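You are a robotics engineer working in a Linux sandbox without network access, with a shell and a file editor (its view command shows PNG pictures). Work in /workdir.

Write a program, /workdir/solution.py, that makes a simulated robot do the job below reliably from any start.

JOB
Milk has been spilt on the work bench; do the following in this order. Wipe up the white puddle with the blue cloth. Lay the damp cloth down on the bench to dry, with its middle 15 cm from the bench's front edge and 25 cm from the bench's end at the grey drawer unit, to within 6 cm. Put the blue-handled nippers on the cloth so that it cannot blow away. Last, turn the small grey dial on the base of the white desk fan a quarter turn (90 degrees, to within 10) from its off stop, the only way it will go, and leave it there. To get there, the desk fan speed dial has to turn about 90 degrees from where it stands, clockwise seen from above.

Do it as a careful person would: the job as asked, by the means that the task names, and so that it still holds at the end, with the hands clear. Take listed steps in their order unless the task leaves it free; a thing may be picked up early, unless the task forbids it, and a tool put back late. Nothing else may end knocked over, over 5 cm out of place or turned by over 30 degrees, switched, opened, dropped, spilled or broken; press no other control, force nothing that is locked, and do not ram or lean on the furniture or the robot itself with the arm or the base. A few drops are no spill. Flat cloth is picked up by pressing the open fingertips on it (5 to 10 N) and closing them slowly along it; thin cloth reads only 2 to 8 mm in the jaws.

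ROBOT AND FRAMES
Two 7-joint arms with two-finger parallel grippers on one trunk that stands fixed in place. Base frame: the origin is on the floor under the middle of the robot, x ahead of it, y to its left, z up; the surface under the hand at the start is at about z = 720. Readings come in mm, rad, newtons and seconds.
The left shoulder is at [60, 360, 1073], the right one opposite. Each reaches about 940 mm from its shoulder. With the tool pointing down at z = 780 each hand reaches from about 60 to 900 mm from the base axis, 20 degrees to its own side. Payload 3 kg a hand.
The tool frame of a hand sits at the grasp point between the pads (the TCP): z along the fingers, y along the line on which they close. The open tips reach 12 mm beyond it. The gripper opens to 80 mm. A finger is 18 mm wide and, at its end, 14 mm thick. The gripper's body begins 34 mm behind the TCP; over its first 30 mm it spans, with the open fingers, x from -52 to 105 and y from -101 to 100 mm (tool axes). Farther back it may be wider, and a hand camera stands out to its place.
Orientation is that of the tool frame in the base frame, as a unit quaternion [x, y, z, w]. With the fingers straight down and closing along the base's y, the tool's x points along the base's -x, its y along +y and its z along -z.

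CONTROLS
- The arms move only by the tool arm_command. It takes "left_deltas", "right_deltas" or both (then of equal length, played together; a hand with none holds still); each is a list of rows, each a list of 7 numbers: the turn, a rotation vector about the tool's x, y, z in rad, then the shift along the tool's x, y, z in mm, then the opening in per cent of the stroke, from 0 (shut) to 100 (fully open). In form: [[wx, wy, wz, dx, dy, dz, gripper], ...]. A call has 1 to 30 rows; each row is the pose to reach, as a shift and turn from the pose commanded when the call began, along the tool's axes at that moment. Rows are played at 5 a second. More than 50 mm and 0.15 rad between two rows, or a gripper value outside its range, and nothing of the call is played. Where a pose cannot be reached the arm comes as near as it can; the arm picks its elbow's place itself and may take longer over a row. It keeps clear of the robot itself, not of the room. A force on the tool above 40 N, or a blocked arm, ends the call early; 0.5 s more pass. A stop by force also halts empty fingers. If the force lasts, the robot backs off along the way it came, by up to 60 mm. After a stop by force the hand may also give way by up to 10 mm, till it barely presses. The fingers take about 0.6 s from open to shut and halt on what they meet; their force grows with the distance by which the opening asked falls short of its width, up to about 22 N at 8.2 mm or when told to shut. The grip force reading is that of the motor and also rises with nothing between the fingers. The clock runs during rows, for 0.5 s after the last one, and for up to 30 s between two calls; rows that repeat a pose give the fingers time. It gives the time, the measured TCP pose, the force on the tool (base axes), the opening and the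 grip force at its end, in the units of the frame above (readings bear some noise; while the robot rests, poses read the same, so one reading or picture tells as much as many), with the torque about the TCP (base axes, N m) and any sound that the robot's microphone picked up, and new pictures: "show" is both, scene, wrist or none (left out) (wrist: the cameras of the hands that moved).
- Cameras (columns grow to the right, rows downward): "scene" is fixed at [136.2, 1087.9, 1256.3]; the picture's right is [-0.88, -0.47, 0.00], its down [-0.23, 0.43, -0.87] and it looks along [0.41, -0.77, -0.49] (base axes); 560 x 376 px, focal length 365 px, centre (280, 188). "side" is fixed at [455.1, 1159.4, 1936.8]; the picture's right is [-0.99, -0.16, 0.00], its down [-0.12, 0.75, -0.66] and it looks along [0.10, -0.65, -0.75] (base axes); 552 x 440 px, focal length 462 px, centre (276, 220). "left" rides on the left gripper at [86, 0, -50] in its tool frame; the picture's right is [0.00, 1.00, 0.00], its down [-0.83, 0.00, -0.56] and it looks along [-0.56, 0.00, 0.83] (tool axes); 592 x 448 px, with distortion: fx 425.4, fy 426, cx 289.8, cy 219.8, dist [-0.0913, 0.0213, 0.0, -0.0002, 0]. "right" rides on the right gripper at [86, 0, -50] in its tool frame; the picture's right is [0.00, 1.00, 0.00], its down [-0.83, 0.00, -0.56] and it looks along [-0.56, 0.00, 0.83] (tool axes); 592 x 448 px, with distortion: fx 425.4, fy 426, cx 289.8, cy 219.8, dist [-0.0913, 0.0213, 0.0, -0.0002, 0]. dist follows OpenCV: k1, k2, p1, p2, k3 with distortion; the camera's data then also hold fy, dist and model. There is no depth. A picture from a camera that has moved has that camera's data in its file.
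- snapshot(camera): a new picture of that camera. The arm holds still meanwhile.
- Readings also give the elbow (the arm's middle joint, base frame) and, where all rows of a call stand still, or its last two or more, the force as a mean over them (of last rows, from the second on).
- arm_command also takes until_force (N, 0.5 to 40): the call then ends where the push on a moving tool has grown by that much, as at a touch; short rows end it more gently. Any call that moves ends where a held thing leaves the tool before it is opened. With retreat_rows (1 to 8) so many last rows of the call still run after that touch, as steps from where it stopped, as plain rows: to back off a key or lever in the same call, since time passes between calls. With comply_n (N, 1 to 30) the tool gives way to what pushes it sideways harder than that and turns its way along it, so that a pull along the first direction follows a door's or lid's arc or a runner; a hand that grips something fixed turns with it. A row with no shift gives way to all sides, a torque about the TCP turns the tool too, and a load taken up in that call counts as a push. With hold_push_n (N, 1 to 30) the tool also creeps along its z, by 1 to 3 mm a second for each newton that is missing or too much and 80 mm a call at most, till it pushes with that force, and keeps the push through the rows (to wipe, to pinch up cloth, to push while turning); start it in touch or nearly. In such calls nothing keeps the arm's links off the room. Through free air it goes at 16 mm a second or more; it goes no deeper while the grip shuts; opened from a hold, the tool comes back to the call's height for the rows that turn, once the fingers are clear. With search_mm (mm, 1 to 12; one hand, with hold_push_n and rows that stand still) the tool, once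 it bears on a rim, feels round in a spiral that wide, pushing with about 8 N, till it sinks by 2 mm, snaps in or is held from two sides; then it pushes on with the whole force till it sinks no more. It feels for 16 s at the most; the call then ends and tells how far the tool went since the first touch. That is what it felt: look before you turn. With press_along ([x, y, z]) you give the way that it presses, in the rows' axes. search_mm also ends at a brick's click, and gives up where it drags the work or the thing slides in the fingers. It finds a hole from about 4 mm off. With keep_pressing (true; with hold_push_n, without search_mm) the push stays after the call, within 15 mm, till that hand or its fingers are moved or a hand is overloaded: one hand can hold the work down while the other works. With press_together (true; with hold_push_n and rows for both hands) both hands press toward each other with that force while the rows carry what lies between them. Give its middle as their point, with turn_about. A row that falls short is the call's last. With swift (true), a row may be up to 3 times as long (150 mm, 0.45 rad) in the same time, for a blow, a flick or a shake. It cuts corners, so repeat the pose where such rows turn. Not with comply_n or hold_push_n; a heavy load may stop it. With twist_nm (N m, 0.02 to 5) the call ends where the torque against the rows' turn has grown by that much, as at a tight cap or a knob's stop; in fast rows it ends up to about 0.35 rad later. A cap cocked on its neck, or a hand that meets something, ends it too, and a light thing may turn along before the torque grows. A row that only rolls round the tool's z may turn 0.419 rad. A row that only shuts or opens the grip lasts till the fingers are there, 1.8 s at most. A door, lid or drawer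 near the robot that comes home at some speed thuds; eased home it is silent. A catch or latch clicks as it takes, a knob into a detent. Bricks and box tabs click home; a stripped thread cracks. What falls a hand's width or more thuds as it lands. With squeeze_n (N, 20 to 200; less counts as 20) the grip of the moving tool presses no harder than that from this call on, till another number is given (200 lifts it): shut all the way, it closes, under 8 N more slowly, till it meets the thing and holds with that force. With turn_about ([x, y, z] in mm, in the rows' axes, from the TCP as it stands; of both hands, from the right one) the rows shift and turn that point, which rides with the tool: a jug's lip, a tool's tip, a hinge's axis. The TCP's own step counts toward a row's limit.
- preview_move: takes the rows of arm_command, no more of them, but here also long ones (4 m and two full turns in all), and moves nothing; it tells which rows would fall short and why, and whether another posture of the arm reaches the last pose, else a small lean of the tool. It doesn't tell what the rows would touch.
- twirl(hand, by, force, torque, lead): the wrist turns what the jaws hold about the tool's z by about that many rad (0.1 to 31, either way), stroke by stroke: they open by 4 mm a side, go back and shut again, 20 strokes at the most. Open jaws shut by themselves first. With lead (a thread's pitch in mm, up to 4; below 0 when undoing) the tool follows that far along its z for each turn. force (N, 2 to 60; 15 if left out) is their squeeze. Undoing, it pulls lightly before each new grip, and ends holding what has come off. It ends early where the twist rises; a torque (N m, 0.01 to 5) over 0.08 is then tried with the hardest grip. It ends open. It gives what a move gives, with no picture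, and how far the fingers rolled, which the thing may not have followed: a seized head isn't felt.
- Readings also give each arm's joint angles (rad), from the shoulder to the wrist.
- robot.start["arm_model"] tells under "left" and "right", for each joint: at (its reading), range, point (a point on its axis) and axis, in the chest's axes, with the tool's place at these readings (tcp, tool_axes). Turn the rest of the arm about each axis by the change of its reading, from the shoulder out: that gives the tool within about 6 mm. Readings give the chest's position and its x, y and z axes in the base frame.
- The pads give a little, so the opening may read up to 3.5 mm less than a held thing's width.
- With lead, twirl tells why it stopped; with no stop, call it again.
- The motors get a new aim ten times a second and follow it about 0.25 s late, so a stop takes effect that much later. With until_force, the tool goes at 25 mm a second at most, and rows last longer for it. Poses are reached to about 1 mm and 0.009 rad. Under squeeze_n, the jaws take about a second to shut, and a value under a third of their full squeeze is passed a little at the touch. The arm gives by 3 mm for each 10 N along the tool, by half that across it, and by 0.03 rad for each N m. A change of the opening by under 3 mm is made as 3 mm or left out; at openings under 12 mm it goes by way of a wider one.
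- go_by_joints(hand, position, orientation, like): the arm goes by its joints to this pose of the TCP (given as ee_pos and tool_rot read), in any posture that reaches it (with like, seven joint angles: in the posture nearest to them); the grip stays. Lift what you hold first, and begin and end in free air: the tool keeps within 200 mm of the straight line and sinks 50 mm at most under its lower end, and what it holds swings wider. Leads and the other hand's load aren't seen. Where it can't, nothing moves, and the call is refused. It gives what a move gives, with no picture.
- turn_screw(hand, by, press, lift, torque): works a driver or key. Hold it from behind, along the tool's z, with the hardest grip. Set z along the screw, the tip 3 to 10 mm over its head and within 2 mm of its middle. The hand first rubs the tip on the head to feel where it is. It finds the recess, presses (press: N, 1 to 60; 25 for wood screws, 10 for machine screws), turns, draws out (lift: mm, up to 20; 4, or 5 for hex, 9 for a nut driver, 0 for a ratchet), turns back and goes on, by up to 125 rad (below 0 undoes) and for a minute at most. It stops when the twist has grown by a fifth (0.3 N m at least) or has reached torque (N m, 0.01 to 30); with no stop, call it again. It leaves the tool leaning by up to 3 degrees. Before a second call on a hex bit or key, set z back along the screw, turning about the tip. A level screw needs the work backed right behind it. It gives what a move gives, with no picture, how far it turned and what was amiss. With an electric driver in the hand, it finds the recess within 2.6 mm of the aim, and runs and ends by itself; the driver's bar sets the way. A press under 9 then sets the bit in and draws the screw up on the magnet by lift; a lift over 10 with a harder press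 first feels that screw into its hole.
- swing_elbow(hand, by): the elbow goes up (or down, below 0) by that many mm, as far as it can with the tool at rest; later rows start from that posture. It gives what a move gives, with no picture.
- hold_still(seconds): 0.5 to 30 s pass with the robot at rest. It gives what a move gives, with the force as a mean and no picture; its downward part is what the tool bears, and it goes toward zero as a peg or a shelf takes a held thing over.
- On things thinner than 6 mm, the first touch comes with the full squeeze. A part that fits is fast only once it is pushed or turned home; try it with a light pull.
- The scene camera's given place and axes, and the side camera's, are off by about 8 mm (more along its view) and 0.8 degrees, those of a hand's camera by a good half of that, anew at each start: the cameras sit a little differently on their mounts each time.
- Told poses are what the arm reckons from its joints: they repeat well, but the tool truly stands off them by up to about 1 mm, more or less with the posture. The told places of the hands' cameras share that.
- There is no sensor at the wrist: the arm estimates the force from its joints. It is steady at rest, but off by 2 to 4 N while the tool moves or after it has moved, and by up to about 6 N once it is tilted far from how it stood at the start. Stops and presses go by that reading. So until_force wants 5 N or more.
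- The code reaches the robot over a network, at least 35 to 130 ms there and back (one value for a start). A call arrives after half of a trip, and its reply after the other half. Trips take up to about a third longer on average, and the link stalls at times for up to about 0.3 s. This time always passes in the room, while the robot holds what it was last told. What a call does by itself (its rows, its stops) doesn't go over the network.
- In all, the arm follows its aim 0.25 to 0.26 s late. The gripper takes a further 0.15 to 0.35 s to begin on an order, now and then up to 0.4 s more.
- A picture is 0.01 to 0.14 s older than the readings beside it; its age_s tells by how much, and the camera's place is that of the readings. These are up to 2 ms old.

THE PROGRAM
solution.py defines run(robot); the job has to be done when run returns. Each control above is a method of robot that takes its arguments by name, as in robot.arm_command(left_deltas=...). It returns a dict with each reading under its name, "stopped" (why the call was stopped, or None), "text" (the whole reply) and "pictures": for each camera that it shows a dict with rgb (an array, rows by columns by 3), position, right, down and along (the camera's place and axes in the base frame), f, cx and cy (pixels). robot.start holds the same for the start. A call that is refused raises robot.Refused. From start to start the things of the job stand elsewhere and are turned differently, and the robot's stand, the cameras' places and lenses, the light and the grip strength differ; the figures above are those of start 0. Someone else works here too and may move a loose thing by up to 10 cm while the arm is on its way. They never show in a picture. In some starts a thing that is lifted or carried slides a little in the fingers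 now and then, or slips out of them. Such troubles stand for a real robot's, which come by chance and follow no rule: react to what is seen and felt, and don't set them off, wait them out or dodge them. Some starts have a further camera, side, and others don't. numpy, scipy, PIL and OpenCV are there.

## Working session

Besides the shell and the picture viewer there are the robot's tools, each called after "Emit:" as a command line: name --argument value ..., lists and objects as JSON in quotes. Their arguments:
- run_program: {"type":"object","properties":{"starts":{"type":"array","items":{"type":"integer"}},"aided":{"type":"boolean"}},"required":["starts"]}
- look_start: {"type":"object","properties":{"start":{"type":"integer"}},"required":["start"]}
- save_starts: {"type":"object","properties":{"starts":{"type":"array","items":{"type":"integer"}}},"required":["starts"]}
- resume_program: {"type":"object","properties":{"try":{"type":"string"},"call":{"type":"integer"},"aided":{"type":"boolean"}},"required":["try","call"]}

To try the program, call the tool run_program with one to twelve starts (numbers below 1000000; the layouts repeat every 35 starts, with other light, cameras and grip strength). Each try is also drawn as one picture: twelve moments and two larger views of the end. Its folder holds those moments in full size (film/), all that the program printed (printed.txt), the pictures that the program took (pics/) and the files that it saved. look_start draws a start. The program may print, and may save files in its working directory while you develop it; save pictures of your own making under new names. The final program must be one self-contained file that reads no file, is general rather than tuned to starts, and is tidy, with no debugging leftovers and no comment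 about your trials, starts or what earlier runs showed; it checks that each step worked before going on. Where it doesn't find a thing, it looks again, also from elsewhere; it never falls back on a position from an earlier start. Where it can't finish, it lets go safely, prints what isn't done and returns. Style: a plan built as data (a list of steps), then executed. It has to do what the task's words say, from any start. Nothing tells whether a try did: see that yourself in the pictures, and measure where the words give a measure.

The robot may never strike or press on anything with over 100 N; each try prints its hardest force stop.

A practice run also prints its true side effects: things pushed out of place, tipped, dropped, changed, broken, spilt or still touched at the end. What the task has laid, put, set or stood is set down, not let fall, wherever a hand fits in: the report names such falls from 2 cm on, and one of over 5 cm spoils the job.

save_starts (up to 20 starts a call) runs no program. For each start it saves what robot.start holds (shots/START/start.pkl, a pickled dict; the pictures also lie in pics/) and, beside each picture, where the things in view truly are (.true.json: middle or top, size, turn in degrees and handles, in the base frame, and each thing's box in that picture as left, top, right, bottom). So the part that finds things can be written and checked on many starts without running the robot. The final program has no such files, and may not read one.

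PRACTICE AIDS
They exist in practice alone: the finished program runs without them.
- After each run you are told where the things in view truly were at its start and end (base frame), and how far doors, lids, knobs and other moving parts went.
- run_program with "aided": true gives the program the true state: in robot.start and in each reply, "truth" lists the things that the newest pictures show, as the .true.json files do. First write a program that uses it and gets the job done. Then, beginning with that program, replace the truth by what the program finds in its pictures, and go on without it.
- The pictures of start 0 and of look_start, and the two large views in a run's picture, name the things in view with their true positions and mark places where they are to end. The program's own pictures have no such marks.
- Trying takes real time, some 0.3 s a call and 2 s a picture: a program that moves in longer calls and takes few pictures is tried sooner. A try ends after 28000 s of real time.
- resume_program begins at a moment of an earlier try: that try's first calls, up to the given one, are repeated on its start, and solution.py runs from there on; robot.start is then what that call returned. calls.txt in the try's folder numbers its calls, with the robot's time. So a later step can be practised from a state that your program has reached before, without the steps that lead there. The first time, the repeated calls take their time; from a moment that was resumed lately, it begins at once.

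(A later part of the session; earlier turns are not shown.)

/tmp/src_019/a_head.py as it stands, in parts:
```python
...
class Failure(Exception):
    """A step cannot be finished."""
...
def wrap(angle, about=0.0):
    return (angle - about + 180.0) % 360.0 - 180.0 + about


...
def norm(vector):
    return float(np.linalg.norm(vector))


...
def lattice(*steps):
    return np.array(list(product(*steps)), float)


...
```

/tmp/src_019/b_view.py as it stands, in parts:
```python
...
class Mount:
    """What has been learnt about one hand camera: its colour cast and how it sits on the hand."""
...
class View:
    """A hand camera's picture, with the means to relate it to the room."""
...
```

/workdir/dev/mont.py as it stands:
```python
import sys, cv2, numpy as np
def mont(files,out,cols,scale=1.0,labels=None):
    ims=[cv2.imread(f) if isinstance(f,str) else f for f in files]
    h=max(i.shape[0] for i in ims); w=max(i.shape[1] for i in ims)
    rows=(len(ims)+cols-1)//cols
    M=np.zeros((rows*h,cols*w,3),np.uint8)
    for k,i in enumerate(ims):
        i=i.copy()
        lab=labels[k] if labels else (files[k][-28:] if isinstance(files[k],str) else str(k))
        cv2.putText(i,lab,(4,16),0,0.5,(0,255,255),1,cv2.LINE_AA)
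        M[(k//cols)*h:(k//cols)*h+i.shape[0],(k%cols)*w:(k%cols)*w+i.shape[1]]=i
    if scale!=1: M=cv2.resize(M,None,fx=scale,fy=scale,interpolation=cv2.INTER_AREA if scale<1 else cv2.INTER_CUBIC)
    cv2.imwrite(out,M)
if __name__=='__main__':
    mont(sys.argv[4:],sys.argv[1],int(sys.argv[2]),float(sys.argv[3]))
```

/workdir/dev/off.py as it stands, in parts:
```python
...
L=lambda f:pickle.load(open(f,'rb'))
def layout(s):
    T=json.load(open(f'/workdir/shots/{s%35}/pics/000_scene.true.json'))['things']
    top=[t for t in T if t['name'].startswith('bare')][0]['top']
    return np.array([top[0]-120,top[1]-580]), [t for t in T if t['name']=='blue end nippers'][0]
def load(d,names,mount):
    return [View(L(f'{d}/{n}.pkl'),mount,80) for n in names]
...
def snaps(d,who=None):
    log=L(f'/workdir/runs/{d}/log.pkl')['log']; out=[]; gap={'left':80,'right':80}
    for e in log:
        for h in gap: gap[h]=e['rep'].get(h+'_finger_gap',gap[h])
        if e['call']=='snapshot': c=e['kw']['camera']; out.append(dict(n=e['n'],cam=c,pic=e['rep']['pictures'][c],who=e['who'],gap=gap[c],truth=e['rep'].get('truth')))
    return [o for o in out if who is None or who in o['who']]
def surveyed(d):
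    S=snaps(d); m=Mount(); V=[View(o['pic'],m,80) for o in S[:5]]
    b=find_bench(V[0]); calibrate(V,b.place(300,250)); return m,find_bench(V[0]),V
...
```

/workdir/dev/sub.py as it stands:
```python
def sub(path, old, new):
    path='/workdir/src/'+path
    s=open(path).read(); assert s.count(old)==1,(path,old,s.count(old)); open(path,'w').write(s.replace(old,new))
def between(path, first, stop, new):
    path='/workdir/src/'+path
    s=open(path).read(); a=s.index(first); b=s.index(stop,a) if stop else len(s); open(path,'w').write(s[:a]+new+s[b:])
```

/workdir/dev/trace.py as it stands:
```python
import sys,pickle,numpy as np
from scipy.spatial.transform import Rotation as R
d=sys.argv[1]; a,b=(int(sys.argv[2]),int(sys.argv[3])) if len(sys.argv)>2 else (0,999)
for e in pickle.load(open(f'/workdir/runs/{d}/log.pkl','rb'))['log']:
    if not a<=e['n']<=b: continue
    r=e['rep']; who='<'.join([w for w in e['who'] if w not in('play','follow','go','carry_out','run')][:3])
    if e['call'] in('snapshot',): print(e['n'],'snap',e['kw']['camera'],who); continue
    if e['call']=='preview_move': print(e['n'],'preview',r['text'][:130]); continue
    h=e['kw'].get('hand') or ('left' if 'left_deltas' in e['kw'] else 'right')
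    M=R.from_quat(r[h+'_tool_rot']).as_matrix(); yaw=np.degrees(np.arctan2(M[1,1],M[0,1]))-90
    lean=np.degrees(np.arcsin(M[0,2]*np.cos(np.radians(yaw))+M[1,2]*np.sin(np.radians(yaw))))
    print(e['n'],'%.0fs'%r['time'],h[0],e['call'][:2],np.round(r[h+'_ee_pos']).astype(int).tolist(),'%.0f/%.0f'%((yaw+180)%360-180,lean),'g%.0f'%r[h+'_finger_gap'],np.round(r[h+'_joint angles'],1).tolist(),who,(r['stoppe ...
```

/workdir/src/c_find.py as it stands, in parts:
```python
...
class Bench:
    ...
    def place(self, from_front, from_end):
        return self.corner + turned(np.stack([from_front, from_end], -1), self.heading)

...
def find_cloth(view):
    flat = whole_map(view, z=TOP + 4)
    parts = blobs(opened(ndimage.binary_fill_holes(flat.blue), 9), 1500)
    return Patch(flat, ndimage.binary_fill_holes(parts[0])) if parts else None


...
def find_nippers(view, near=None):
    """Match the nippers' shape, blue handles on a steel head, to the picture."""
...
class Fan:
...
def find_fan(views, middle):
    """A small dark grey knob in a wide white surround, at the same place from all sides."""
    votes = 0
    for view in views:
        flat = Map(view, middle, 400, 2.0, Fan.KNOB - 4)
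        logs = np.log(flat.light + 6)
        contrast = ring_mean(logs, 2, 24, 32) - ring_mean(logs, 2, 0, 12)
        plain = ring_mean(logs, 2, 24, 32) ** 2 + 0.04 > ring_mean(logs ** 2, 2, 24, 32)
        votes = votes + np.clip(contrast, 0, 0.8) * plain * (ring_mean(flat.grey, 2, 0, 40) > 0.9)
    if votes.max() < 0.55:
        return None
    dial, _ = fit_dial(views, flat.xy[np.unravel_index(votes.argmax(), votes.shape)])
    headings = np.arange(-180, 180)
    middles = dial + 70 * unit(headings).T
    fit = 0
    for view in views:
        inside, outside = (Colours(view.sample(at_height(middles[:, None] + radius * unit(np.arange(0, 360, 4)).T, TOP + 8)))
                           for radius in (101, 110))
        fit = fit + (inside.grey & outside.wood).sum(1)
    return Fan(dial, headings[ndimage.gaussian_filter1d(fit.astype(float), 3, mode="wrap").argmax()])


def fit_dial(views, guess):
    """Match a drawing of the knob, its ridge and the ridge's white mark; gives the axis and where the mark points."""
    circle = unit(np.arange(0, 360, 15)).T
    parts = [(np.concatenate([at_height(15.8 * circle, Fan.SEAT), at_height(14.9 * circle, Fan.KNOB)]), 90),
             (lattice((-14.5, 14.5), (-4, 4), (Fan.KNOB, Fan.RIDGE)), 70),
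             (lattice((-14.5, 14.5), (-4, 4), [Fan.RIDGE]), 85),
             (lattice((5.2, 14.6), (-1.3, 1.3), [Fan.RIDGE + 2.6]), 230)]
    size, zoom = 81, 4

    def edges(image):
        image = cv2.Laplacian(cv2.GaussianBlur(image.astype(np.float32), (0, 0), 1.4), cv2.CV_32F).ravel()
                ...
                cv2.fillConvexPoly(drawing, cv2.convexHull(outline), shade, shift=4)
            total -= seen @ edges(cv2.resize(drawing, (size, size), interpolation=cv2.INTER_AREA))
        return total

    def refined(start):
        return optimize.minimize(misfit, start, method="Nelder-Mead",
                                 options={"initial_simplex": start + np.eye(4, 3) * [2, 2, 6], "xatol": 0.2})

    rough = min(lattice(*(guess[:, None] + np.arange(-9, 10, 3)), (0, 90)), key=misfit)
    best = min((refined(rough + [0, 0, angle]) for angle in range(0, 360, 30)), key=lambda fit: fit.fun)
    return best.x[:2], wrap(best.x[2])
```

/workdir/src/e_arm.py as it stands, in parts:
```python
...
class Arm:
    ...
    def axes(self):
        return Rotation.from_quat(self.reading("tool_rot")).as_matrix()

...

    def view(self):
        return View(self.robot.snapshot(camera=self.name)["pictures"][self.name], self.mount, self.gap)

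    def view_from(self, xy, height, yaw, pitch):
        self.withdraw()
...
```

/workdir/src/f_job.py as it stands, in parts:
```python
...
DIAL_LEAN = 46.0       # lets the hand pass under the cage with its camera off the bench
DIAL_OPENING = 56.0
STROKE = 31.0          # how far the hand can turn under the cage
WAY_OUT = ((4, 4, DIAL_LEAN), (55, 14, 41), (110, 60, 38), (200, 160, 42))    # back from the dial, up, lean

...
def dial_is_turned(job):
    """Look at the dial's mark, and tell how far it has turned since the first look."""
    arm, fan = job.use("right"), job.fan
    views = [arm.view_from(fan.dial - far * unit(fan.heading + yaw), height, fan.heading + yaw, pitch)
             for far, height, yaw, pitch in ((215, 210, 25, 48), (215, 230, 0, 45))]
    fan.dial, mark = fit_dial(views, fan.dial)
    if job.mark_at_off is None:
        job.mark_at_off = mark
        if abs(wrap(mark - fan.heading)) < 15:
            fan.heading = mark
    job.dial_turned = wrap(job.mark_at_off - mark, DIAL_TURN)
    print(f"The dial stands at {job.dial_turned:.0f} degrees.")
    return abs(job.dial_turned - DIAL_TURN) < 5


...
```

View /tmp/a.png

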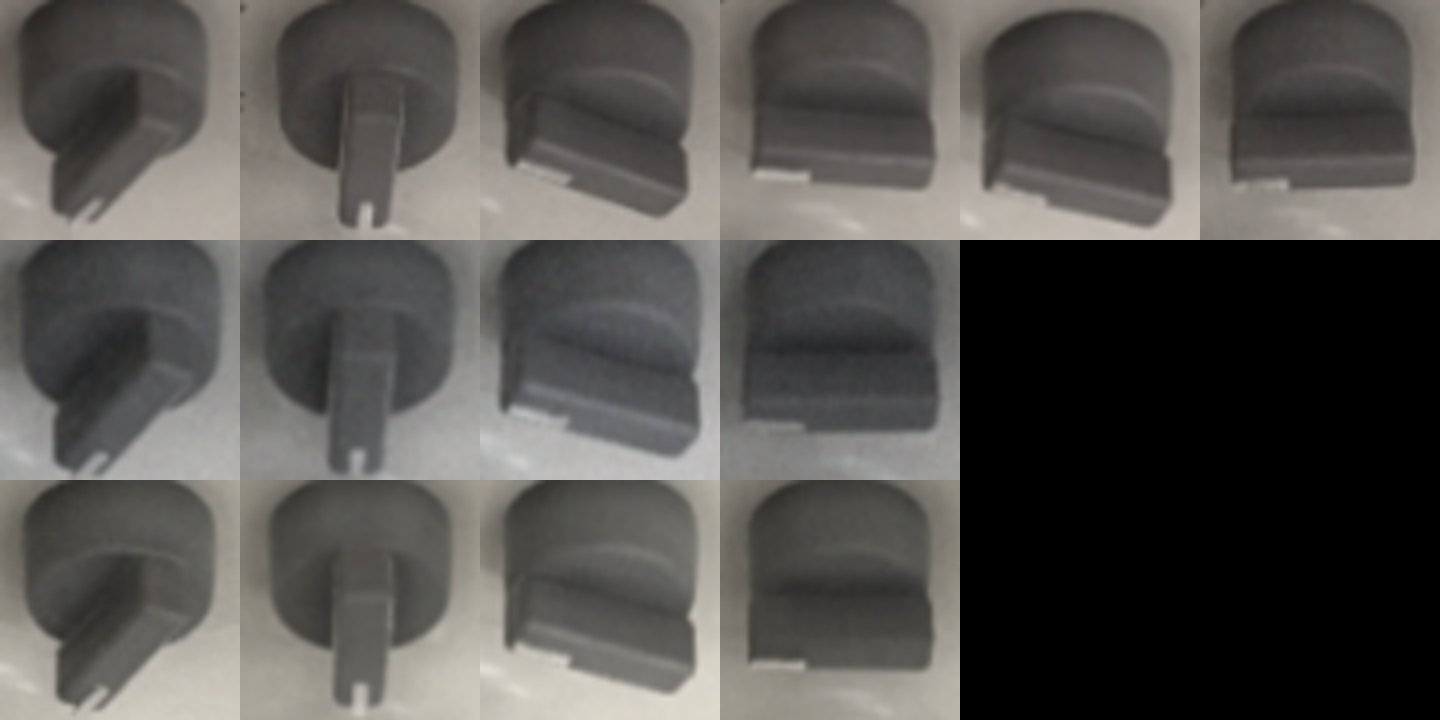

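```bash
cd /workdir && python3 - <<'E'
import pickle,glob,numpy as np
for d in sorted(glob.glob('runs/021_*'))[-4:]:
    log=pickle.load(open(d+'/log.pkl','rb'))['log']; out=[]
    for a,e in zip(log,log[1:]):
        if e['call']=='snapshot' and 'time' in a['rep']:
            c=e['kw']['camera']; p=e['rep']['pictures'][c]
            if d.endswith('163') and 'dial_is_turned' in e['who']: print(e['n'],list(e['rep']),{k:v for k,v in p.items() if k in('age_s','position')},a['rep'][c+'_ee_pos'],a['rep']['time'],len(a['kw']['right_deltas']),e['rep']['text'][:200])
            from scipy.spatial.transform import Rotation as R
            cam=np.array(a['rep'][c+'_ee_pos'])+R.from_quat(a['rep'][c+'_tool_rot']).apply([86,0,-50])
            out.append('%.1f'%np.linalg.norm(cam-p['position']))
    print(d,' '.join(out))
E
python3 dev/trace.py 021_start163 112 163
```

```text
runs/021_start159 1.5 1.3 2.2 1.0 1.8 2.0 1.8 1.7 1.5 1.8 1.9 1.2 1.1 1.8 1.5 1.6 1.3 2.2 1.7 1.6 1.0 1.7 2.2 1.8 1.9 1.9 1.3 1.6 2.0 1.2 1.9 1.7 2.3 1.4 1.9
runs/021_start160 2.1 2.0 2.0 2.2 2.5 2.0 1.1 2.0 1.9 1.7 1.7 1.8 1.4 1.4 1.0 1.7 1.5 1.8 1.2 2.1 2.0 2.3 2.0 1.2 2.0 2.4 2.1 1.7 2.1 1.4 2.2 2.2 2.2
runs/021_start161 1.6 1.4 1.6 1.4 1.6 1.5 1.3 1.9 1.5 1.8 1.8 1.0 1.3 1.1 0.9 0.9 0.8 2.1 1.1 1.1 0.8 1.8 1.7 1.7 1.3 1.6 1.5 1.4 1.6 1.5 1.7 1.9 1.5 1.5 1.7
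116 ['stopped', 'text', 'taken', 'pictures'] {'position': array([ 641.7, -452.7,  931.2]), 'age_s': 0.106} [727.0, -407.6, 901.8] 213.2 10 taken
118 ['stopped', 'text', 'taken', 'pictures'] {'position': array([ 617. , -360.8,  950.1]), 'age_s': 0.12} [712.4, -356.5, 916.5] 214.7 4 taken
140 ['stopped', 'text', 'taken', 'pictures'] {'position': array([ 649.2, -463.6,  932.5]), 'age_s': 0.132} [730.9, -412.9, 903.0] 263.4 6 taken
142 ['stopped', 'text', 'taken', 'pictures'] {'position': array([ 618.7, -376.9,  951.1]), 'age_s': 0.102} [713.1, -366.0, 917.1] 264.9 4 taken
156 ['stopped', 'text', 'taken', 'pictures'] {'position': array([ 649.4, -463.8,  932.6]), 'age_s': 0.118} [731.1, -413.4, 903.2] 290.4 6 taken
158 ['stopped', 'text', 'taken', 'pictures'] {'position': array([ 618.2, -375.7,  950.9]), 'age_s': 0.121} [712.7, -365.4, 916.4] 291.8 4 taken
runs/021_start163 1.8 2.2 1.8 1.9 1.8 1.8 1.7 1.9 2.1 2.1 1.7 0.9 1.0 1.2 1.8 2.0 1.2 1.3 1.1 1.8 2.0 1.7 1.8 1.9 1.9 1.4 1.6 1.9 1.9 1.9 2.1 1.8 2.0 2.0 2.2 1.8 1.8
112 snap right view<view_from<look_at
113 210s r ar [388, -253, 1045] 18/-19 g80 [0.3, -0.4, 0.0, 2.5, 0.0, 1.4, -0.0] view_from<look_at<seek 
114 snap right view<view_from<look_at
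115 213s r ar [727, -408, 902] 28/14 g80 [0.0, 0.5, -0.1, 1.9, 0.3, 0.6, -0.8] view_from<dial_is_turned 
116 snap right view<view_from<dial_is_turned
117 215s r ar [712, -356, 916] 3/11 g80 [0.3, 0.4, -0.3, 2.0, 0.2, 0.6, -0.2] view_from<dial_is_turned 
118 snap right view<view_from<dial_is_turned
119 218s r ar [634, -375, 934] 7/10 g56 [0.3, 0.2, -0.3, 2.3, 0.2, 0.5, -0.3] turn_dial 
120 221s r go [634, -374, 932] 7/42 g56 [-0.9, 0.4, 0.9, 2.5, 0.5, -0.4, -0.7] take_posture<turn_dial<<module> 
121 224s r ar [777, -358, 787] 7/40 g56 [-0.3, 0.9, 0.4, 1.8, 0.5, -0.3, -0.8] turn_dial 
122 226s r ar [829, -351, 777] 7/46 g56 [-0.3, 1.1, 0.4, 1.6, 0.5, -0.3, -0.8] turn_dial 
123 228s r ar [830, -352, 773] 22/46 g56 [-0.5, 1.1, 0.6, 1.6, 0.2, -0.2, -1.0] turn_dial 
124 231s r ar [829, -352, 773] 22/46 g31 [-0.5, 1.1, 0.6, 1.6, 0.2, -0.2, -1.0] set_opening<turn_dial<<module> 
125 234s r ar [829, -349, 773] -8/46 g31 [0.0, 1.1, 0.2, 1.5, 0.9, -0.4, -0.8] turn_dial 
126 235s r ar [829, -350, 773] -8/46 g56 [0.0, 1.1, 0.2, 1.5, 0.9, -0.4, -0.8] set_opening<turn_dial<<module> 
127 237s r ar [828, -352, 773] 22/46 g56 [-0.5, 1.1, 0.6, 1.6, 0.2, -0.2, -1.0] turn_dial 
128 240s r ar [829, -352, 773] 22/46 g31 [-0.5, 1.1, 0.6, 1.6, 0.2, -0.2, -1.0] set_opening<turn_dial<<module> 
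129 243s r ar [828, -349, 773] -8/46 g31 [0.0, 1.1, 0.2, 1.5, 0.9, -0.4, -0.7] turn_dial 
130 244s r ar [829, -350, 772] -8/46 g56 [0.0, 1.1, 0.2, 1.5, 0.9, -0.4, -0.7] set_opening<turn_dial<<module> 
131 247s r ar [830, -352, 773] 22/46 g56 [-0.5, 1.1, 0.6, 1.6, 0.2, -0.2, -1.0] turn_dial 
132 250s r ar [829, -352, 773] 22/46 g31 [-0.5, 1.1, 0.6, 1.6, 0.2, -0.2, -1.0] set_opening<turn_dial<<module> 
133 253s r ar [829, -349, 774] -8/46 g31 [0.1, 1.1, 0.1, 1.5, 0.8, -0.3, -0.7] turn_dial 
134 255s r ar [829, -349, 774] -8/46 g56 [0.1, 1.1, 0.1, 1.5, 0.8, -0.3, -0.7] set_opening<turn_dial<<module> 
135 256s r ar [828, -353, 776] 7/46 g56 [-0.3, 1.1, 0.4, 1.6, 0.4, -0.3, -0.8] withdraw<turn_dial 
136 258s r ar [778, -357, 787] 7/41 g56 [-0.3, 0.9, 0.4, 1.8, 0.5, -0.3, -0.8] withdraw<turn_dial 
137 259s r ar [724, -363, 834] 7/38 g56 [-0.3, 0.7, 0.4, 2.1, 0.5, -0.3, -0.7] withdraw<turn_dial 
138 262s r ar [634, -375, 932] 6/42 g56 [-0.8, 0.3, 0.8, 2.5, 0.3, -0.4, -0.6] withdraw<turn_dial 
139 263s r ar [731, -413, 903] 32/14 g80 [-0.4, 0.5, 0.3, 1.9, -0.0, 0.6, -0.7] view_from<dial_is_turned 
140 snap right view<view_from<dial_is_turned
141 265s r ar [713, -366, 917] 7/11 g80 [-0.2, 0.4, 0.2, 2.0, -0.1, 0.6, -0.1] view_from<dial_is_turned 
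142 snap right view<view_from<dial_is_turned
143 269s r ar [634, -374, 933] 7/10 g56 [-0.2, 0.2, 0.2, 2.3, -0.0, 0.5, -0.1] turn_dial 
144 271s r go [634, -374, 933] 7/42 g56 [-0.9, 0.4, 0.9, 2.5, 0.5, -0.4, -0.7] take_posture<turn_dial<<module> 
145 274s r ar [778, -356, 787] 7/41 g56 [-0.3, 0.9, 0.4, 1.8, 0.6, -0.3, -0.9] turn_dial 
146 276s r ar [829, -351, 777] 7/46 g56 [-0.3, 1.1, 0.5, 1.6, 0.5, -0.3, -0.8] turn_dial 
147 277s r ar [828, -351, 773] 2/46 g56 [-0.2, 1.1, 0.4, 1.6, 0.6, -0.4, -0.8] turn_dial 
148 280s r ar [828, -350, 773] 2/46 g31 [-0.2, 1.1, 0.4, 1.6, 0.6, -0.4, -0.8] set_opening<turn_dial<<module> 
149 281s r ar [828, -351, 773] 12/46 g31 [-0.3, 1.1, 0.5, 1.6, 0.4, -0.3, -0.9] turn_dial 
150 283s r ar [829, -352, 773] 12/46 g56 [-0.3, 1.1, 0.5, 1.6, 0.4, -0.3, -0.9] set_opening<turn_dial<<module> 
151 283s r ar [828, -353, 778] 7/46 g56 [-0.3, 1.1, 0.4, 1.6, 0.5, -0.3, -0.8] withdraw<turn_dial 
152 285s r ar [778, -356, 787] 7/41 g56 [-0.3, 0.9, 0.4, 1.8, 0.5, -0.3, -0.8] withdraw<turn_dial 
153 286s r ar [723, -363, 832] 7/38 g56 [-0.4, 0.7, 0.5, 2.1, 0.5, -0.3, -0.8] withdraw<turn_dial 
154 289s r ar [634, -374, 933] 7/42 g56 [-0.9, 0.4, 0.9, 2.5, 0.5, -0.4, -0.7] withdraw<turn_dial 
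155 290s r ar [731, -413, 903] 32/14 g80 [-0.3, 0.5, 0.2, 1.9, 0.1, 0.6, -0.7] view_from<dial_is_turned 
156 snap right view<view_from<dial_is_turned
157 292s r ar [713, -365, 916] 6/11 g80 [-0.1, 0.4, 0.1, 2.0, -0.0, 0.6, -0.1] view_from<dial_is_turned 
158 snap right view<view_from<dial_is_turned
159 295s r ar [388, -254, 1045] 19/-19 g80 [0.1, -0.4, 0.2, 2.5, 0.1, 1.4, -0.1] view_from<look_at<look_at 
160 snap right view<view_from<look_at
161 296s r ar [386, -250, 1044] 18/-19 g80 [0.1, -0.4, 0.2, 2.5, 0.1, 1.4, -0.1] view_from<look_at<seek 
162 snap right view<view_from<look_at
163 299s r ar [361, -530, 1071] 0/-0 g80 [-0.3, -0.7, -0.2, 2.7, -0.2, 1.1, -0.4] rest<<module> 
```

```bash
cd /workdir && cat > /tmp/e.py <<'E'
exec(open('/workdir/dev/sub.py').read())
sub('e_arm.py','''    def view(self):
''','''    def view(self):
        """A picture from the hand's camera, once the arm has settled."""
        self.readings.update(self.robot.hold_still(seconds=0.5))
''')
sub('f_job.py','''    fan.dial, mark = fit_dial(views, fan.dial)
''','''    axes, (first, second) = zip(*(fit_dial([view], fan.dial) for view in views))
    if norm(axes[0] - axes[1]) > 8 or abs(wrap(first - second)) > 6:
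        raise Failure("the two views of the dial disagree")
    fan.dial, mark = np.mean(axes, axis=0), (first + wrap(second, first)) / 2
''')
E
python3 /tmp/e.py; cat > /tmp/d2.py <<'E'
exec(open('/workdir/dev/off.py').read())
from multiprocessing import Pool
def one(d):
    m,b,V=surveyed(d); fan=find_fan(V[1:],b.place(450,250)); S=snaps(d,'dial_is_turned'); out=[]
    corner,_=layout(int(d.split('start')[1])); true=corner+[580,150]
    s='%s bench %s %.1f fan %s %.0f |'%(d,(b.corner-corner).round(1),b.heading,(fan.dial-true).round(1),fan.heading)
    for k in range(0,len(S),2):
        for o in S[k:k+2]:
            p,mark=fit_dial([View(o['pic'],m,80)],fan.dial); s+=' %s %.1f'%((p-true).round(0).astype(int),mark)
        s+=' |'
    return s
if __name__=='__main__':
    with Pool(6) as P:
        for s in P.map(one,sys.argv[1:]): print(s)
E
nproc; python3 /tmp/d2.py $(cd runs; ls -d 01[789]_* 021_*)
```

```text
2
017_start113 bench [-6.7 -0.7] -0.2 fan [ 0.3 -1.4] 3 | [ 0 -1] 1.0 [ 0 -1] 0.4 | [ 0 -2] -93.2 [-1 -2] 76.0 |
017_start123 bench [-6.4 -1.3] -0.0 fan [ 1.4 -0.9] 4 | [ 1 -1] 1.0 [1 0] 0.3 | [0 0] -91.9 [ 1 -1] -93.2 |
017_start130 bench [-3.8  2.2] 0.1 fan [1.8 0.6] 4 | [2 2] 0.9 [1 2] 1.1 | [1 4] -92.7 [1 3] -92.7 |
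017_start133 bench [-4.2  1.3] 0.1 fan [ 2.  -0.8] 5 | [1 1] 0.9 [1 0] 0.9 | [1 0] -92.6 [2 0] 77.7 |
018_start114 bench [-7.3  1.6] -0.4 fan [-0.2 -0.2] 4 | [0 1] 0.3 [0 0] -0.1 | [-1  2] -91.7 [-1  2] -91.0 |
018_start119 bench [-6.3  1.1] -0.0 fan [0.7 0.1] 4 | [0 2] 0.1 [1 1] 0.0 | [-1  4] -92.1 [0 3] 75.8 |
018_start120 bench [-6.5  0. ] -0.3 fan [ 1.8 -0.4] 4 | [1 1] 1.4 [2 1] 0.5 | [2 1] -91.2 [1 1] -89.0 |
018_start136 bench [-7.2  1.3] -0.1 fan [0.4 0.2] 4 | [-2  0] 0.7 [-1  2] -0.4 | [-2  2] -93.1 [-2  2] -91.9 |
018_start137 bench [-7.1 -0.1] -0.2 fan [ 2.4 -1.7] 5 | [ 0 -1] 0.5 [ 0 -1] -0.1 | [-1 -1] -92.4 [ 0 -1] -90.8 |
018_start138 bench [-5.2 -0.4] 0.1 fan [ 2.5 -0.7] 6 | [2 0] 0.9 [2 1] 0.5 | [ 1 -1] -92.9 [ 1 -1] -91.5 |
019_start106 bench [-5.4  1.3] -0.1 fan [ 1.5 -0.4] 3 | [1 1] 0.8 [1 1] -0.4 | [1 2] -92.8 [1 2] -91.4 |
019_start109 bench [-7.7 -0.8] -0.1 fan [2.  0.3] 4 | [2 1] 0.8 [2 1] 0.1 | [1 1] -91.3 [1 1] -91.3 |
019_start112 bench [-8.5  0.1] -0.1 fan [0.8 0.7] 3 | [1 1] 1.0 [0 1] 0.7 | [0 2] -91.3 [-1  1] -92.5 |
019_start121 bench [-6.3  1.3] -0.3 fan [ 4.2 -0.9] 6 | [2 2] 0.5 [3 2] 0.4 | [4 6] -91.1 [3 5] 74.6 |
019_start127 bench [-7.6  1. ] -0.3 fan [1.4 0.1] 3 | [0 0] 0.9 [1 1] -0.4 | [ 0 -1] -92.7 [0 0] -91.2 |
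019_start129 bench [-8.  -0.9] -0.0 fan [2.5 0. ] 6 | [0 2] 1.3 [0 1] 0.7 | [0 2] -92.2 [1 4] -91.0 |
019_start134 bench [-6.  -1.3] -0.1 fan [ 2.1 -0.8] 4 | [0 0] 0.4 [1 0] 0.1 | [-1  0] -89.9 [-1 -1] 79.2 |
019_start135 bench [-5.8  2.2] 0.0 fan [0.4 0.7] 2 | [0 1] 0.5 [0 2] 0.1 | [-1  4] -91.8 [-1  3] -90.0 |
021_start141 bench [-6.2  1.5] -0.1 fan [ 0.5 -0.8] 3 | [0 1] 0.8 [0 0] 0.4 | [0 1] -92.5 [0 2] -91.1 |
021_start142 bench [-5.3 -0.2] -0.0 fan [ 2.1 -1.2] 5 | [1 0] 0.8 [1 0] 0.5 | [2 0] -91.1 [1 0] -91.8 |
021_start143 bench [-7.2  1.5] -0.0 fan [-0.3  0.9] 4 | [-1  2] 0.6 [-1  2] 0.6 | [-1  3] -92.5 [-1  3] -92.1 |
021_start145 bench [-5.3  1.2] -0.0 fan [ 1.7 -0. ] 4 | [1 2] 1.0 [1 2] 0.5 | [1 2] -90.9 [2 1] -89.8 |
021_start146 bench [-5.3 -0.4] -0.0 fan [ 0.6 -0.3] 2 | [0 1] 0.8 [0 0] -0.1 | [0 0] -90.9 [0 0] -92.4 |
021_start151 bench [-5.7  2.1] -0.1 fan [0.6 0.1] 3 | [0 1] 0.3 [0 1] 0.7 | [0 2] -92.1 [0 1] -92.2 |
021_start153 bench [-5.3 -1.4] 0.3 fan [-0.   1.3] 2 | [0 0] 1.5 [0 0] 1.0 | [ 0 -1] -91.4 [ 0 -1] -90.3 |
021_start157 bench [-10.4  -3.1] -0.0 fan [-0.  -3.1] 3 | [ 0 -2] -0.0 [ 0 -2] 0.4 | [-1 -5] -89.9 [-1 -4] 75.1 |
021_start159 bench [-8.1 -0.2] -0.1 fan [ 0.2 -1.2] 4 | [-1 -1] 0.5 [-1 -1] 0.1 | [-1 -1] -92.1 [-1 -1] -90.7 |
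021_start160 bench [-6.6 -2.7] 0.0 fan [ 3.4 -1. ] 5 | [5 1] 0.6 [ 2 -1] 0.4 | [2 0] -92.6 [ 1 -1] -90.3 |
021_start161 bench [-6.   0.1] -0.3 fan [ 2.4 -1. ] 4 | [2 0] 0.6 [2 0] 0.2 | [2 0] -92.6 [ 1 -1] -92.1 |
021_start163 bench [-9.8 -1.4] -0.1 fan [-1.9 -1. ] 3 | [-3 -3] 0.7 [-2  1] 0.0 | [-2  0] -91.7 [-4  0] -91.8 | [1 2] -81.0 [-4  0] -83.1 |
```

```bash
cd /workdir && cat > /tmp/e.py <<'E'
exec(open('/workdir/dev/sub.py').read())
sub('c_find.py','''def fit_dial(views, guess):
''','''def fit_dial(views, guess, marks):
''')
sub('c_find.py','''    dial, _ = fit_dial(views, flat.xy[np.unravel_index(votes.argmax(), votes.shape)])
''','''    dial, _ = fit_dial(views, flat.xy[np.unravel_index(votes.argmax(), votes.shape)], range(0, 360, 30))
''')
sub('c_find.py','''    rough = min(lattice(*(guess[:, None] + np.arange(-9, 10, 3)), (0, 90)), key=misfit)
    best = min((refined(rough + [0, 0, angle]) for angle in range(0, 360, 30)), key=lambda fit: fit.fun)
''','''    rough = min(lattice(*(guess[:, None] + np.arange(-9, 10, 3)), marks[::3]), key=misfit)
    best = min((refined(np.array([*rough[:2], mark])) for mark in marks), key=lambda fit: fit.fun)
''')
sub('c_find.py','''    """Match a drawing of the knob, its ridge and the ridge's white mark; gives the axis and where the mark points."""
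''','''    """The knob's axis and where its white mark points, from a drawing of it that is tried in the given directions."""
''')
sub('f_job.py','''zip(*(fit_dial([view], fan.dial) for view in views))''','''zip(*(fit_dial([view], fan.dial, fan.heading - DIAL_STEPS) for view in views))''')
sub('f_job.py','''DIAL_OPENING = 56.0
''','''DIAL_OPENING = 56.0
DIAL_STEPS = np.arange(0, 121, 30)    # where the mark may be, from the direction of the stem
''')
E
python3 /tmp/e.py; sed -i 's/fit_dial(\[View(o\[.pic.\],m,80)\],fan.dial)/fit_dial([View(o["pic"],m,80)],fan.dial,fan.heading-DIAL_STEPS)/; s/Pool(6)/Pool(2)/' /tmp/d2.py;  python3 /tmp/d2.py $(cd runs; ls -d 01[789]_* 021_*) | cut -d' ' -f1,5- 
```

```text
017_start113 -0.2 fan [ 0.3 -1.4] 3 | [ 0 -1] 0.9 [ 0 -1] 0.2 | [ 0 -2] -93.6 [-1 -2] -91.1 |
017_start123 -0.0 fan [ 1.4 -0.9] 4 | [ 1 -1] 1.0 [1 0] 0.3 | [0 0] -92.0 [ 1 -1] -93.6 |
017_start130 2.2] 0.1 fan [1.8 0.6] 4 | [1 2] 0.6 [1 2] 0.5 | [1 4] -92.3 [1 3] -92.4 |
017_start133 1.3] 0.1 fan [ 2.  -0.8] 5 | [1 1] 0.3 [1 0] 0.4 | [1 0] -92.6 [1 0] -90.7 |
018_start114 1.6] -0.4 fan [-0.2 -0.2] 4 | [-1  1] 0.2 [0 0] -0.2 | [0 2] -91.4 [-1  2] -91.1 |
018_start119 1.1] -0.0 fan [0.7 0.1] 4 | [0 2] 0.1 [1 1] 0.1 | [-1  4] -92.9 [0 3] -91.9 |
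018_start120 0. ] -0.3 fan [ 1.8 -0.4] 4 | [1 1] 1.2 [2 1] 0.5 | [2 1] -91.4 [1 1] -88.9 |
018_start136 1.3] -0.1 fan [0.4 0.2] 4 | [-2  0] 0.9 [-1  2] -0.5 | [-3  2] -92.9 [-2  2] -93.1 |
018_start137 -0.2 fan [ 2.4 -1.7] 5 | [ 0 -1] 0.6 [ 0 -1] -0.6 | [-1 -1] -91.7 [ 0 -1] -90.8 |
018_start138 0.1 fan [ 2.5 -0.7] 6 | [2 0] 1.4 [2 1] 0.6 | [ 1 -1] -92.8 [ 1 -1] -91.4 |
019_start106 1.3] -0.1 fan [ 1.5 -0.4] 3 | [1 1] 0.8 [1 1] -0.4 | [1 2] -92.8 [1 2] -91.1 |
019_start109 -0.1 fan [2.  0.3] 4 | [2 1] 0.8 [1 1] 0.3 | [2 1] -91.8 [1 1] -91.6 |
019_start112 0.1] -0.1 fan [0.8 0.7] 3 | [1 1] 1.0 [0 1] 1.3 | [0 2] -92.1 [-1  1] -92.3 |
019_start121 1.3] -0.3 fan [ 4.2 -0.9] 6 | [3 2] 1.0 [3 2] 0.4 | [4 6] -91.5 [2 5] -94.0 |
019_start127 1. ] -0.3 fan [1.4 0.1] 3 | [0 0] 0.9 [1 1] -0.4 | [ 0 -1] -92.6 [0 0] -91.2 |
019_start129 -0.9] -0.0 fan [2.5 0. ] 6 | [0 2] 0.4 [0 2] 0.4 | [0 2] -92.7 [1 4] -91.2 |
019_start134 -1.3] -0.1 fan [ 2.1 -0.8] 4 | [1 0] -0.1 [1 0] 0.1 | [-1  0] -90.5 [-1 -1] -89.6 |
019_start135 2.2] 0.0 fan [0.4 0.7] 2 | [0 1] 0.5 [0 2] -0.0 | [-1  4] -92.0 [-1  4] -90.0 |
021_start141 1.5] -0.1 fan [ 0.5 -0.8] 3 | [0 1] 0.7 [0 0] 0.7 | [0 1] -92.5 [0 2] -91.1 |
021_start142 -0.0 fan [ 2.1 -1.2] 5 | [1 0] 0.8 [1 0] 0.2 | [2 0] -91.1 [1 0] -91.4 |
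021_start143 1.5] -0.0 fan [-0.3  0.9] 4 | [-1  2] 1.3 [-1  2] 0.6 | [-1  3] -92.3 [-1  3] -92.1 |
021_start145 1.2] -0.0 fan [ 1.7 -0. ] 4 | [1 2] 0.9 [1 1] 0.5 | [1 2] -91.0 [2 1] -90.2 |
021_start146 -0.0 fan [ 0.6 -0.3] 2 | [0 1] 0.7 [0 0] -0.1 | [0 0] -91.0 [0 0] -92.5 |
021_start151 2.1] -0.1 fan [0.6 0.1] 3 | [0 1] 0.4 [0 1] 0.3 | [0 2] -92.1 [0 1] -92.1 |
021_start153 0.3 fan [-0.   1.3] 2 | [0 0] 1.5 [0 0] 0.9 | [ 0 -1] -91.1 [ 0 -1] -90.3 |
021_start157 -3.1] -0.0 fan [-0.  -3.1] 3 | [ 0 -2] -0.0 [ 0 -2] 0.5 | [-1 -5] -90.0 [-1 -4] -90.3 |
021_start159 -0.1 fan [ 0.2 -1.2] 4 | [-1 -1] 0.5 [-1 -1] -0.8 | [-1 -1] -92.3 [-1 -1] -90.6 |
021_start160 0.0 fan [ 3.4 -1. ] 5 | [5 1] 0.8 [ 2 -1] 0.4 | [2 0] -92.5 [ 1 -1] -90.3 |
021_start161  0.1] -0.3 fan [ 2.4 -1. ] 4 | [2 0] 0.7 [2 0] 0.2 | [2 0] -92.0 [ 1 -1] -92.1 |
021_start163 -0.1 fan [-1.9 -1. ] 3 | [-3 -2] 0.9 [-2  1] -0.2 | [-2  0] -91.6 [-4  0] -91.6 | [1 2] -81.1 [-4  0] -82.5 |
```

```bash
cd /workdir && cat > /tmp/s.py <<'E'
exec(open('/workdir/dev/off.py').read())
from multiprocessing import Pool
def one(d):
    m,b,V=surveyed(d); log=L(f'/workdir/runs/{d}/log.pkl')['log']; corner,nip=layout(int(d.split('start')[1]))
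    ml=Mount(); first=lambda w:min([e['n'] for e in log if w in e['who'] and e['call']=='arm_command'] or [999])
    S=snaps(d); s=d[4:]+' cloth'
    for o in S:
        if 'see_cloth' in o['who'] and o['n']<first('slide_cloth'):
            c=find_cloth(View(o['pic'],m if o['cam']=='right' else ml,80))
            if c and c.whole: s+=' %.0f'%norm(c.middle-corner-[298,698])
    s+=' nippers'
    for o in S:
        if 'see_nippers' in o['who'] and o['n']<first('move_nippers'):
            c=find_nippers(View(o['pic'],m,80))
            if c and c.whole: s+=' %.0f'%norm(c.middle-nip['centre'][:2])
    gaps=[e['rep']['right_finger_gap'] for e in log if e['call']=='arm_command' and 'move_nippers' in e['who'] and e['kw']['right_deltas'][-1][6]==0]
    return s+' gaps '+' '.join('%.1f'%g for g in gaps)
if __name__=='__main__':
    with Pool(2) as P:
        for s in P.map(one,sys.argv[1:]): print(s)
E
python3 /tmp/s.py $(cd runs; ls -d 01[789]_* 021_*); grep -h -v "dial stands\|All done" runs/01[789]_*/printed.txt runs/021_*/printed.txt | cut -c1-150 | sed 's/^ *! [0-9]*//' | sort | uniq -c
```

```text
start113 cloth 1 5 nippers 8 gaps 34.1 34.1 34.1 34.1 34.1 33.7 33.7 33.7 33.6 33.6
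start123 cloth 5 8 nippers 7 gaps 33.8 33.8 33.8 33.8 33.8 33.8 33.8 33.8 33.8 33.8
start130 cloth 1 2 nippers 7 gaps 33.9 33.9 33.9 33.9 33.9 33.9 33.9 33.9 33.9 33.9
start133 cloth 1 1 nippers 8 gaps 33.6 33.6 33.6 33.6 33.6 33.4 33.2 33.2 33.2 33.2
start114 cloth 7 6 nippers 9 8 8 gaps 22.3 22.3 22.3 22.3 22.3
start119 cloth 5 5 nippers 8 8 8 gaps 34.0 34.0 34.0 34.0 34.0
start120 cloth 7 5 nippers 7 8 8 gaps 23.2 23.2 23.2 23.2 23.2
start136 cloth 9 8 nippers 6 6 6 gaps 22.4 22.4 22.4 22.4 22.4
start137 cloth 4 4 nippers 8 7 7 gaps 33.0 33.0 33.0 33.0 33.0
start138 cloth 1 1 nippers 7 7 7 gaps 28.3 28.3 28.3 28.2 28.2
start106 cloth 1 1 nippers 8 7 7 gaps 16.2 16.2 16.2 16.2 16.2
start109 cloth 5 5 nippers 7 gaps 33.7 33.5 33.5 33.5 33.5 33.5 33.5 33.3 33.2 33.2
start112 cloth 1 1 nippers 9 gaps 34.0 34.0 34.0 34.0 34.0 29.6 29.6 29.6 29.6 29.6
start121 cloth 4 11 nippers 7 6 7 gaps 33.5 33.5 33.5 33.5 33.5
start127 cloth 9 9 nippers 8 gaps 33.6 33.6 33.6 33.6 33.6 29.4 29.4 28.7 28.7 28.7
start129 cloth 7 6 nippers 8 gaps 33.9 33.9 33.9 33.9 33.9 31.1 31.1 31.1 31.1 31.1
start134 cloth 8 9 nippers 9 gaps 33.6 33.6 33.6 33.6 33.6 33.6 33.6 33.3 33.3 33.3
start135 cloth 2 8 nippers 10 gaps 33.8 33.8 33.8 33.8 33.8 31.4 31.4 31.4 31.4 31.4
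start141 cloth 7 5 nippers 7 5 5 gaps 9.2 9.2 9.2 9.2 9.2
start142 cloth 1 3 nippers 7 gaps 9.2 9.2 9.2 9.2 9.2 9.2 9.2 9.2 9.2 9.2
start143 cloth 3 3 nippers 9 gaps 9.1 9.1 9.1 9.1 9.1 9.1 9.1 9.0 9.0 9.1 9.0 9.1
start145 cloth 4 3 nippers 7 gaps 9.0 9.0 9.0 9.0 9.0 9.1 9.1 9.1 9.1 9.1
start146 cloth 5 6 nippers 6 gaps 9.2 9.2 9.0 9.2 9.2 9.2 9.2 9.2 9.2 9.2 9.2 9.2
start151 cloth 0 9 nippers 8 gaps 9.2 9.2 9.2 9.2 9.2 9.0 9.0 9.0 9.0 9.0
start153 cloth 1 4 nippers 6 gaps 9.2 9.2 9.2 9.2 9.2 9.2 9.2 9.2 9.2 9.2
start157 cloth 2 6 nippers 3 gaps 9.2 9.2 9.2 9.2 9.2 9.2 9.2 9.2 9.2 9.2
start159 cloth 1 1 nippers 9 gaps 9.4 9.4 9.4 9.4 9.4 9.0 9.0 9.0 9.0 9.0
start160 cloth 10 10 nippers 9 8 7 gaps 9.1 9.1 9.1 9.1 9.1
start161 cloth 5 5 nippers 7 gaps 9.2 9.2 9.2 9.2 9.2 9.2 9.2 9.1 9.2 9.2
start163 cloth 2 10 nippers 10 gaps 9.3 9.3 9.3 9.3 9.3 9.3 9.3 9.3 9.3 9.3
     10  ['play', 'set_opening', 'set_down', 'move_nippers', 'park_nippers'] heard: thud
     16  ['play', 'set_opening', 'set_down', 'move_nippers', 'weigh_down_cloth'] heard: thud
      1  ['play', 'set_opening', 'set_down', 'move_nippers', 'weigh_down_cloth'] heard: thud, thud
```

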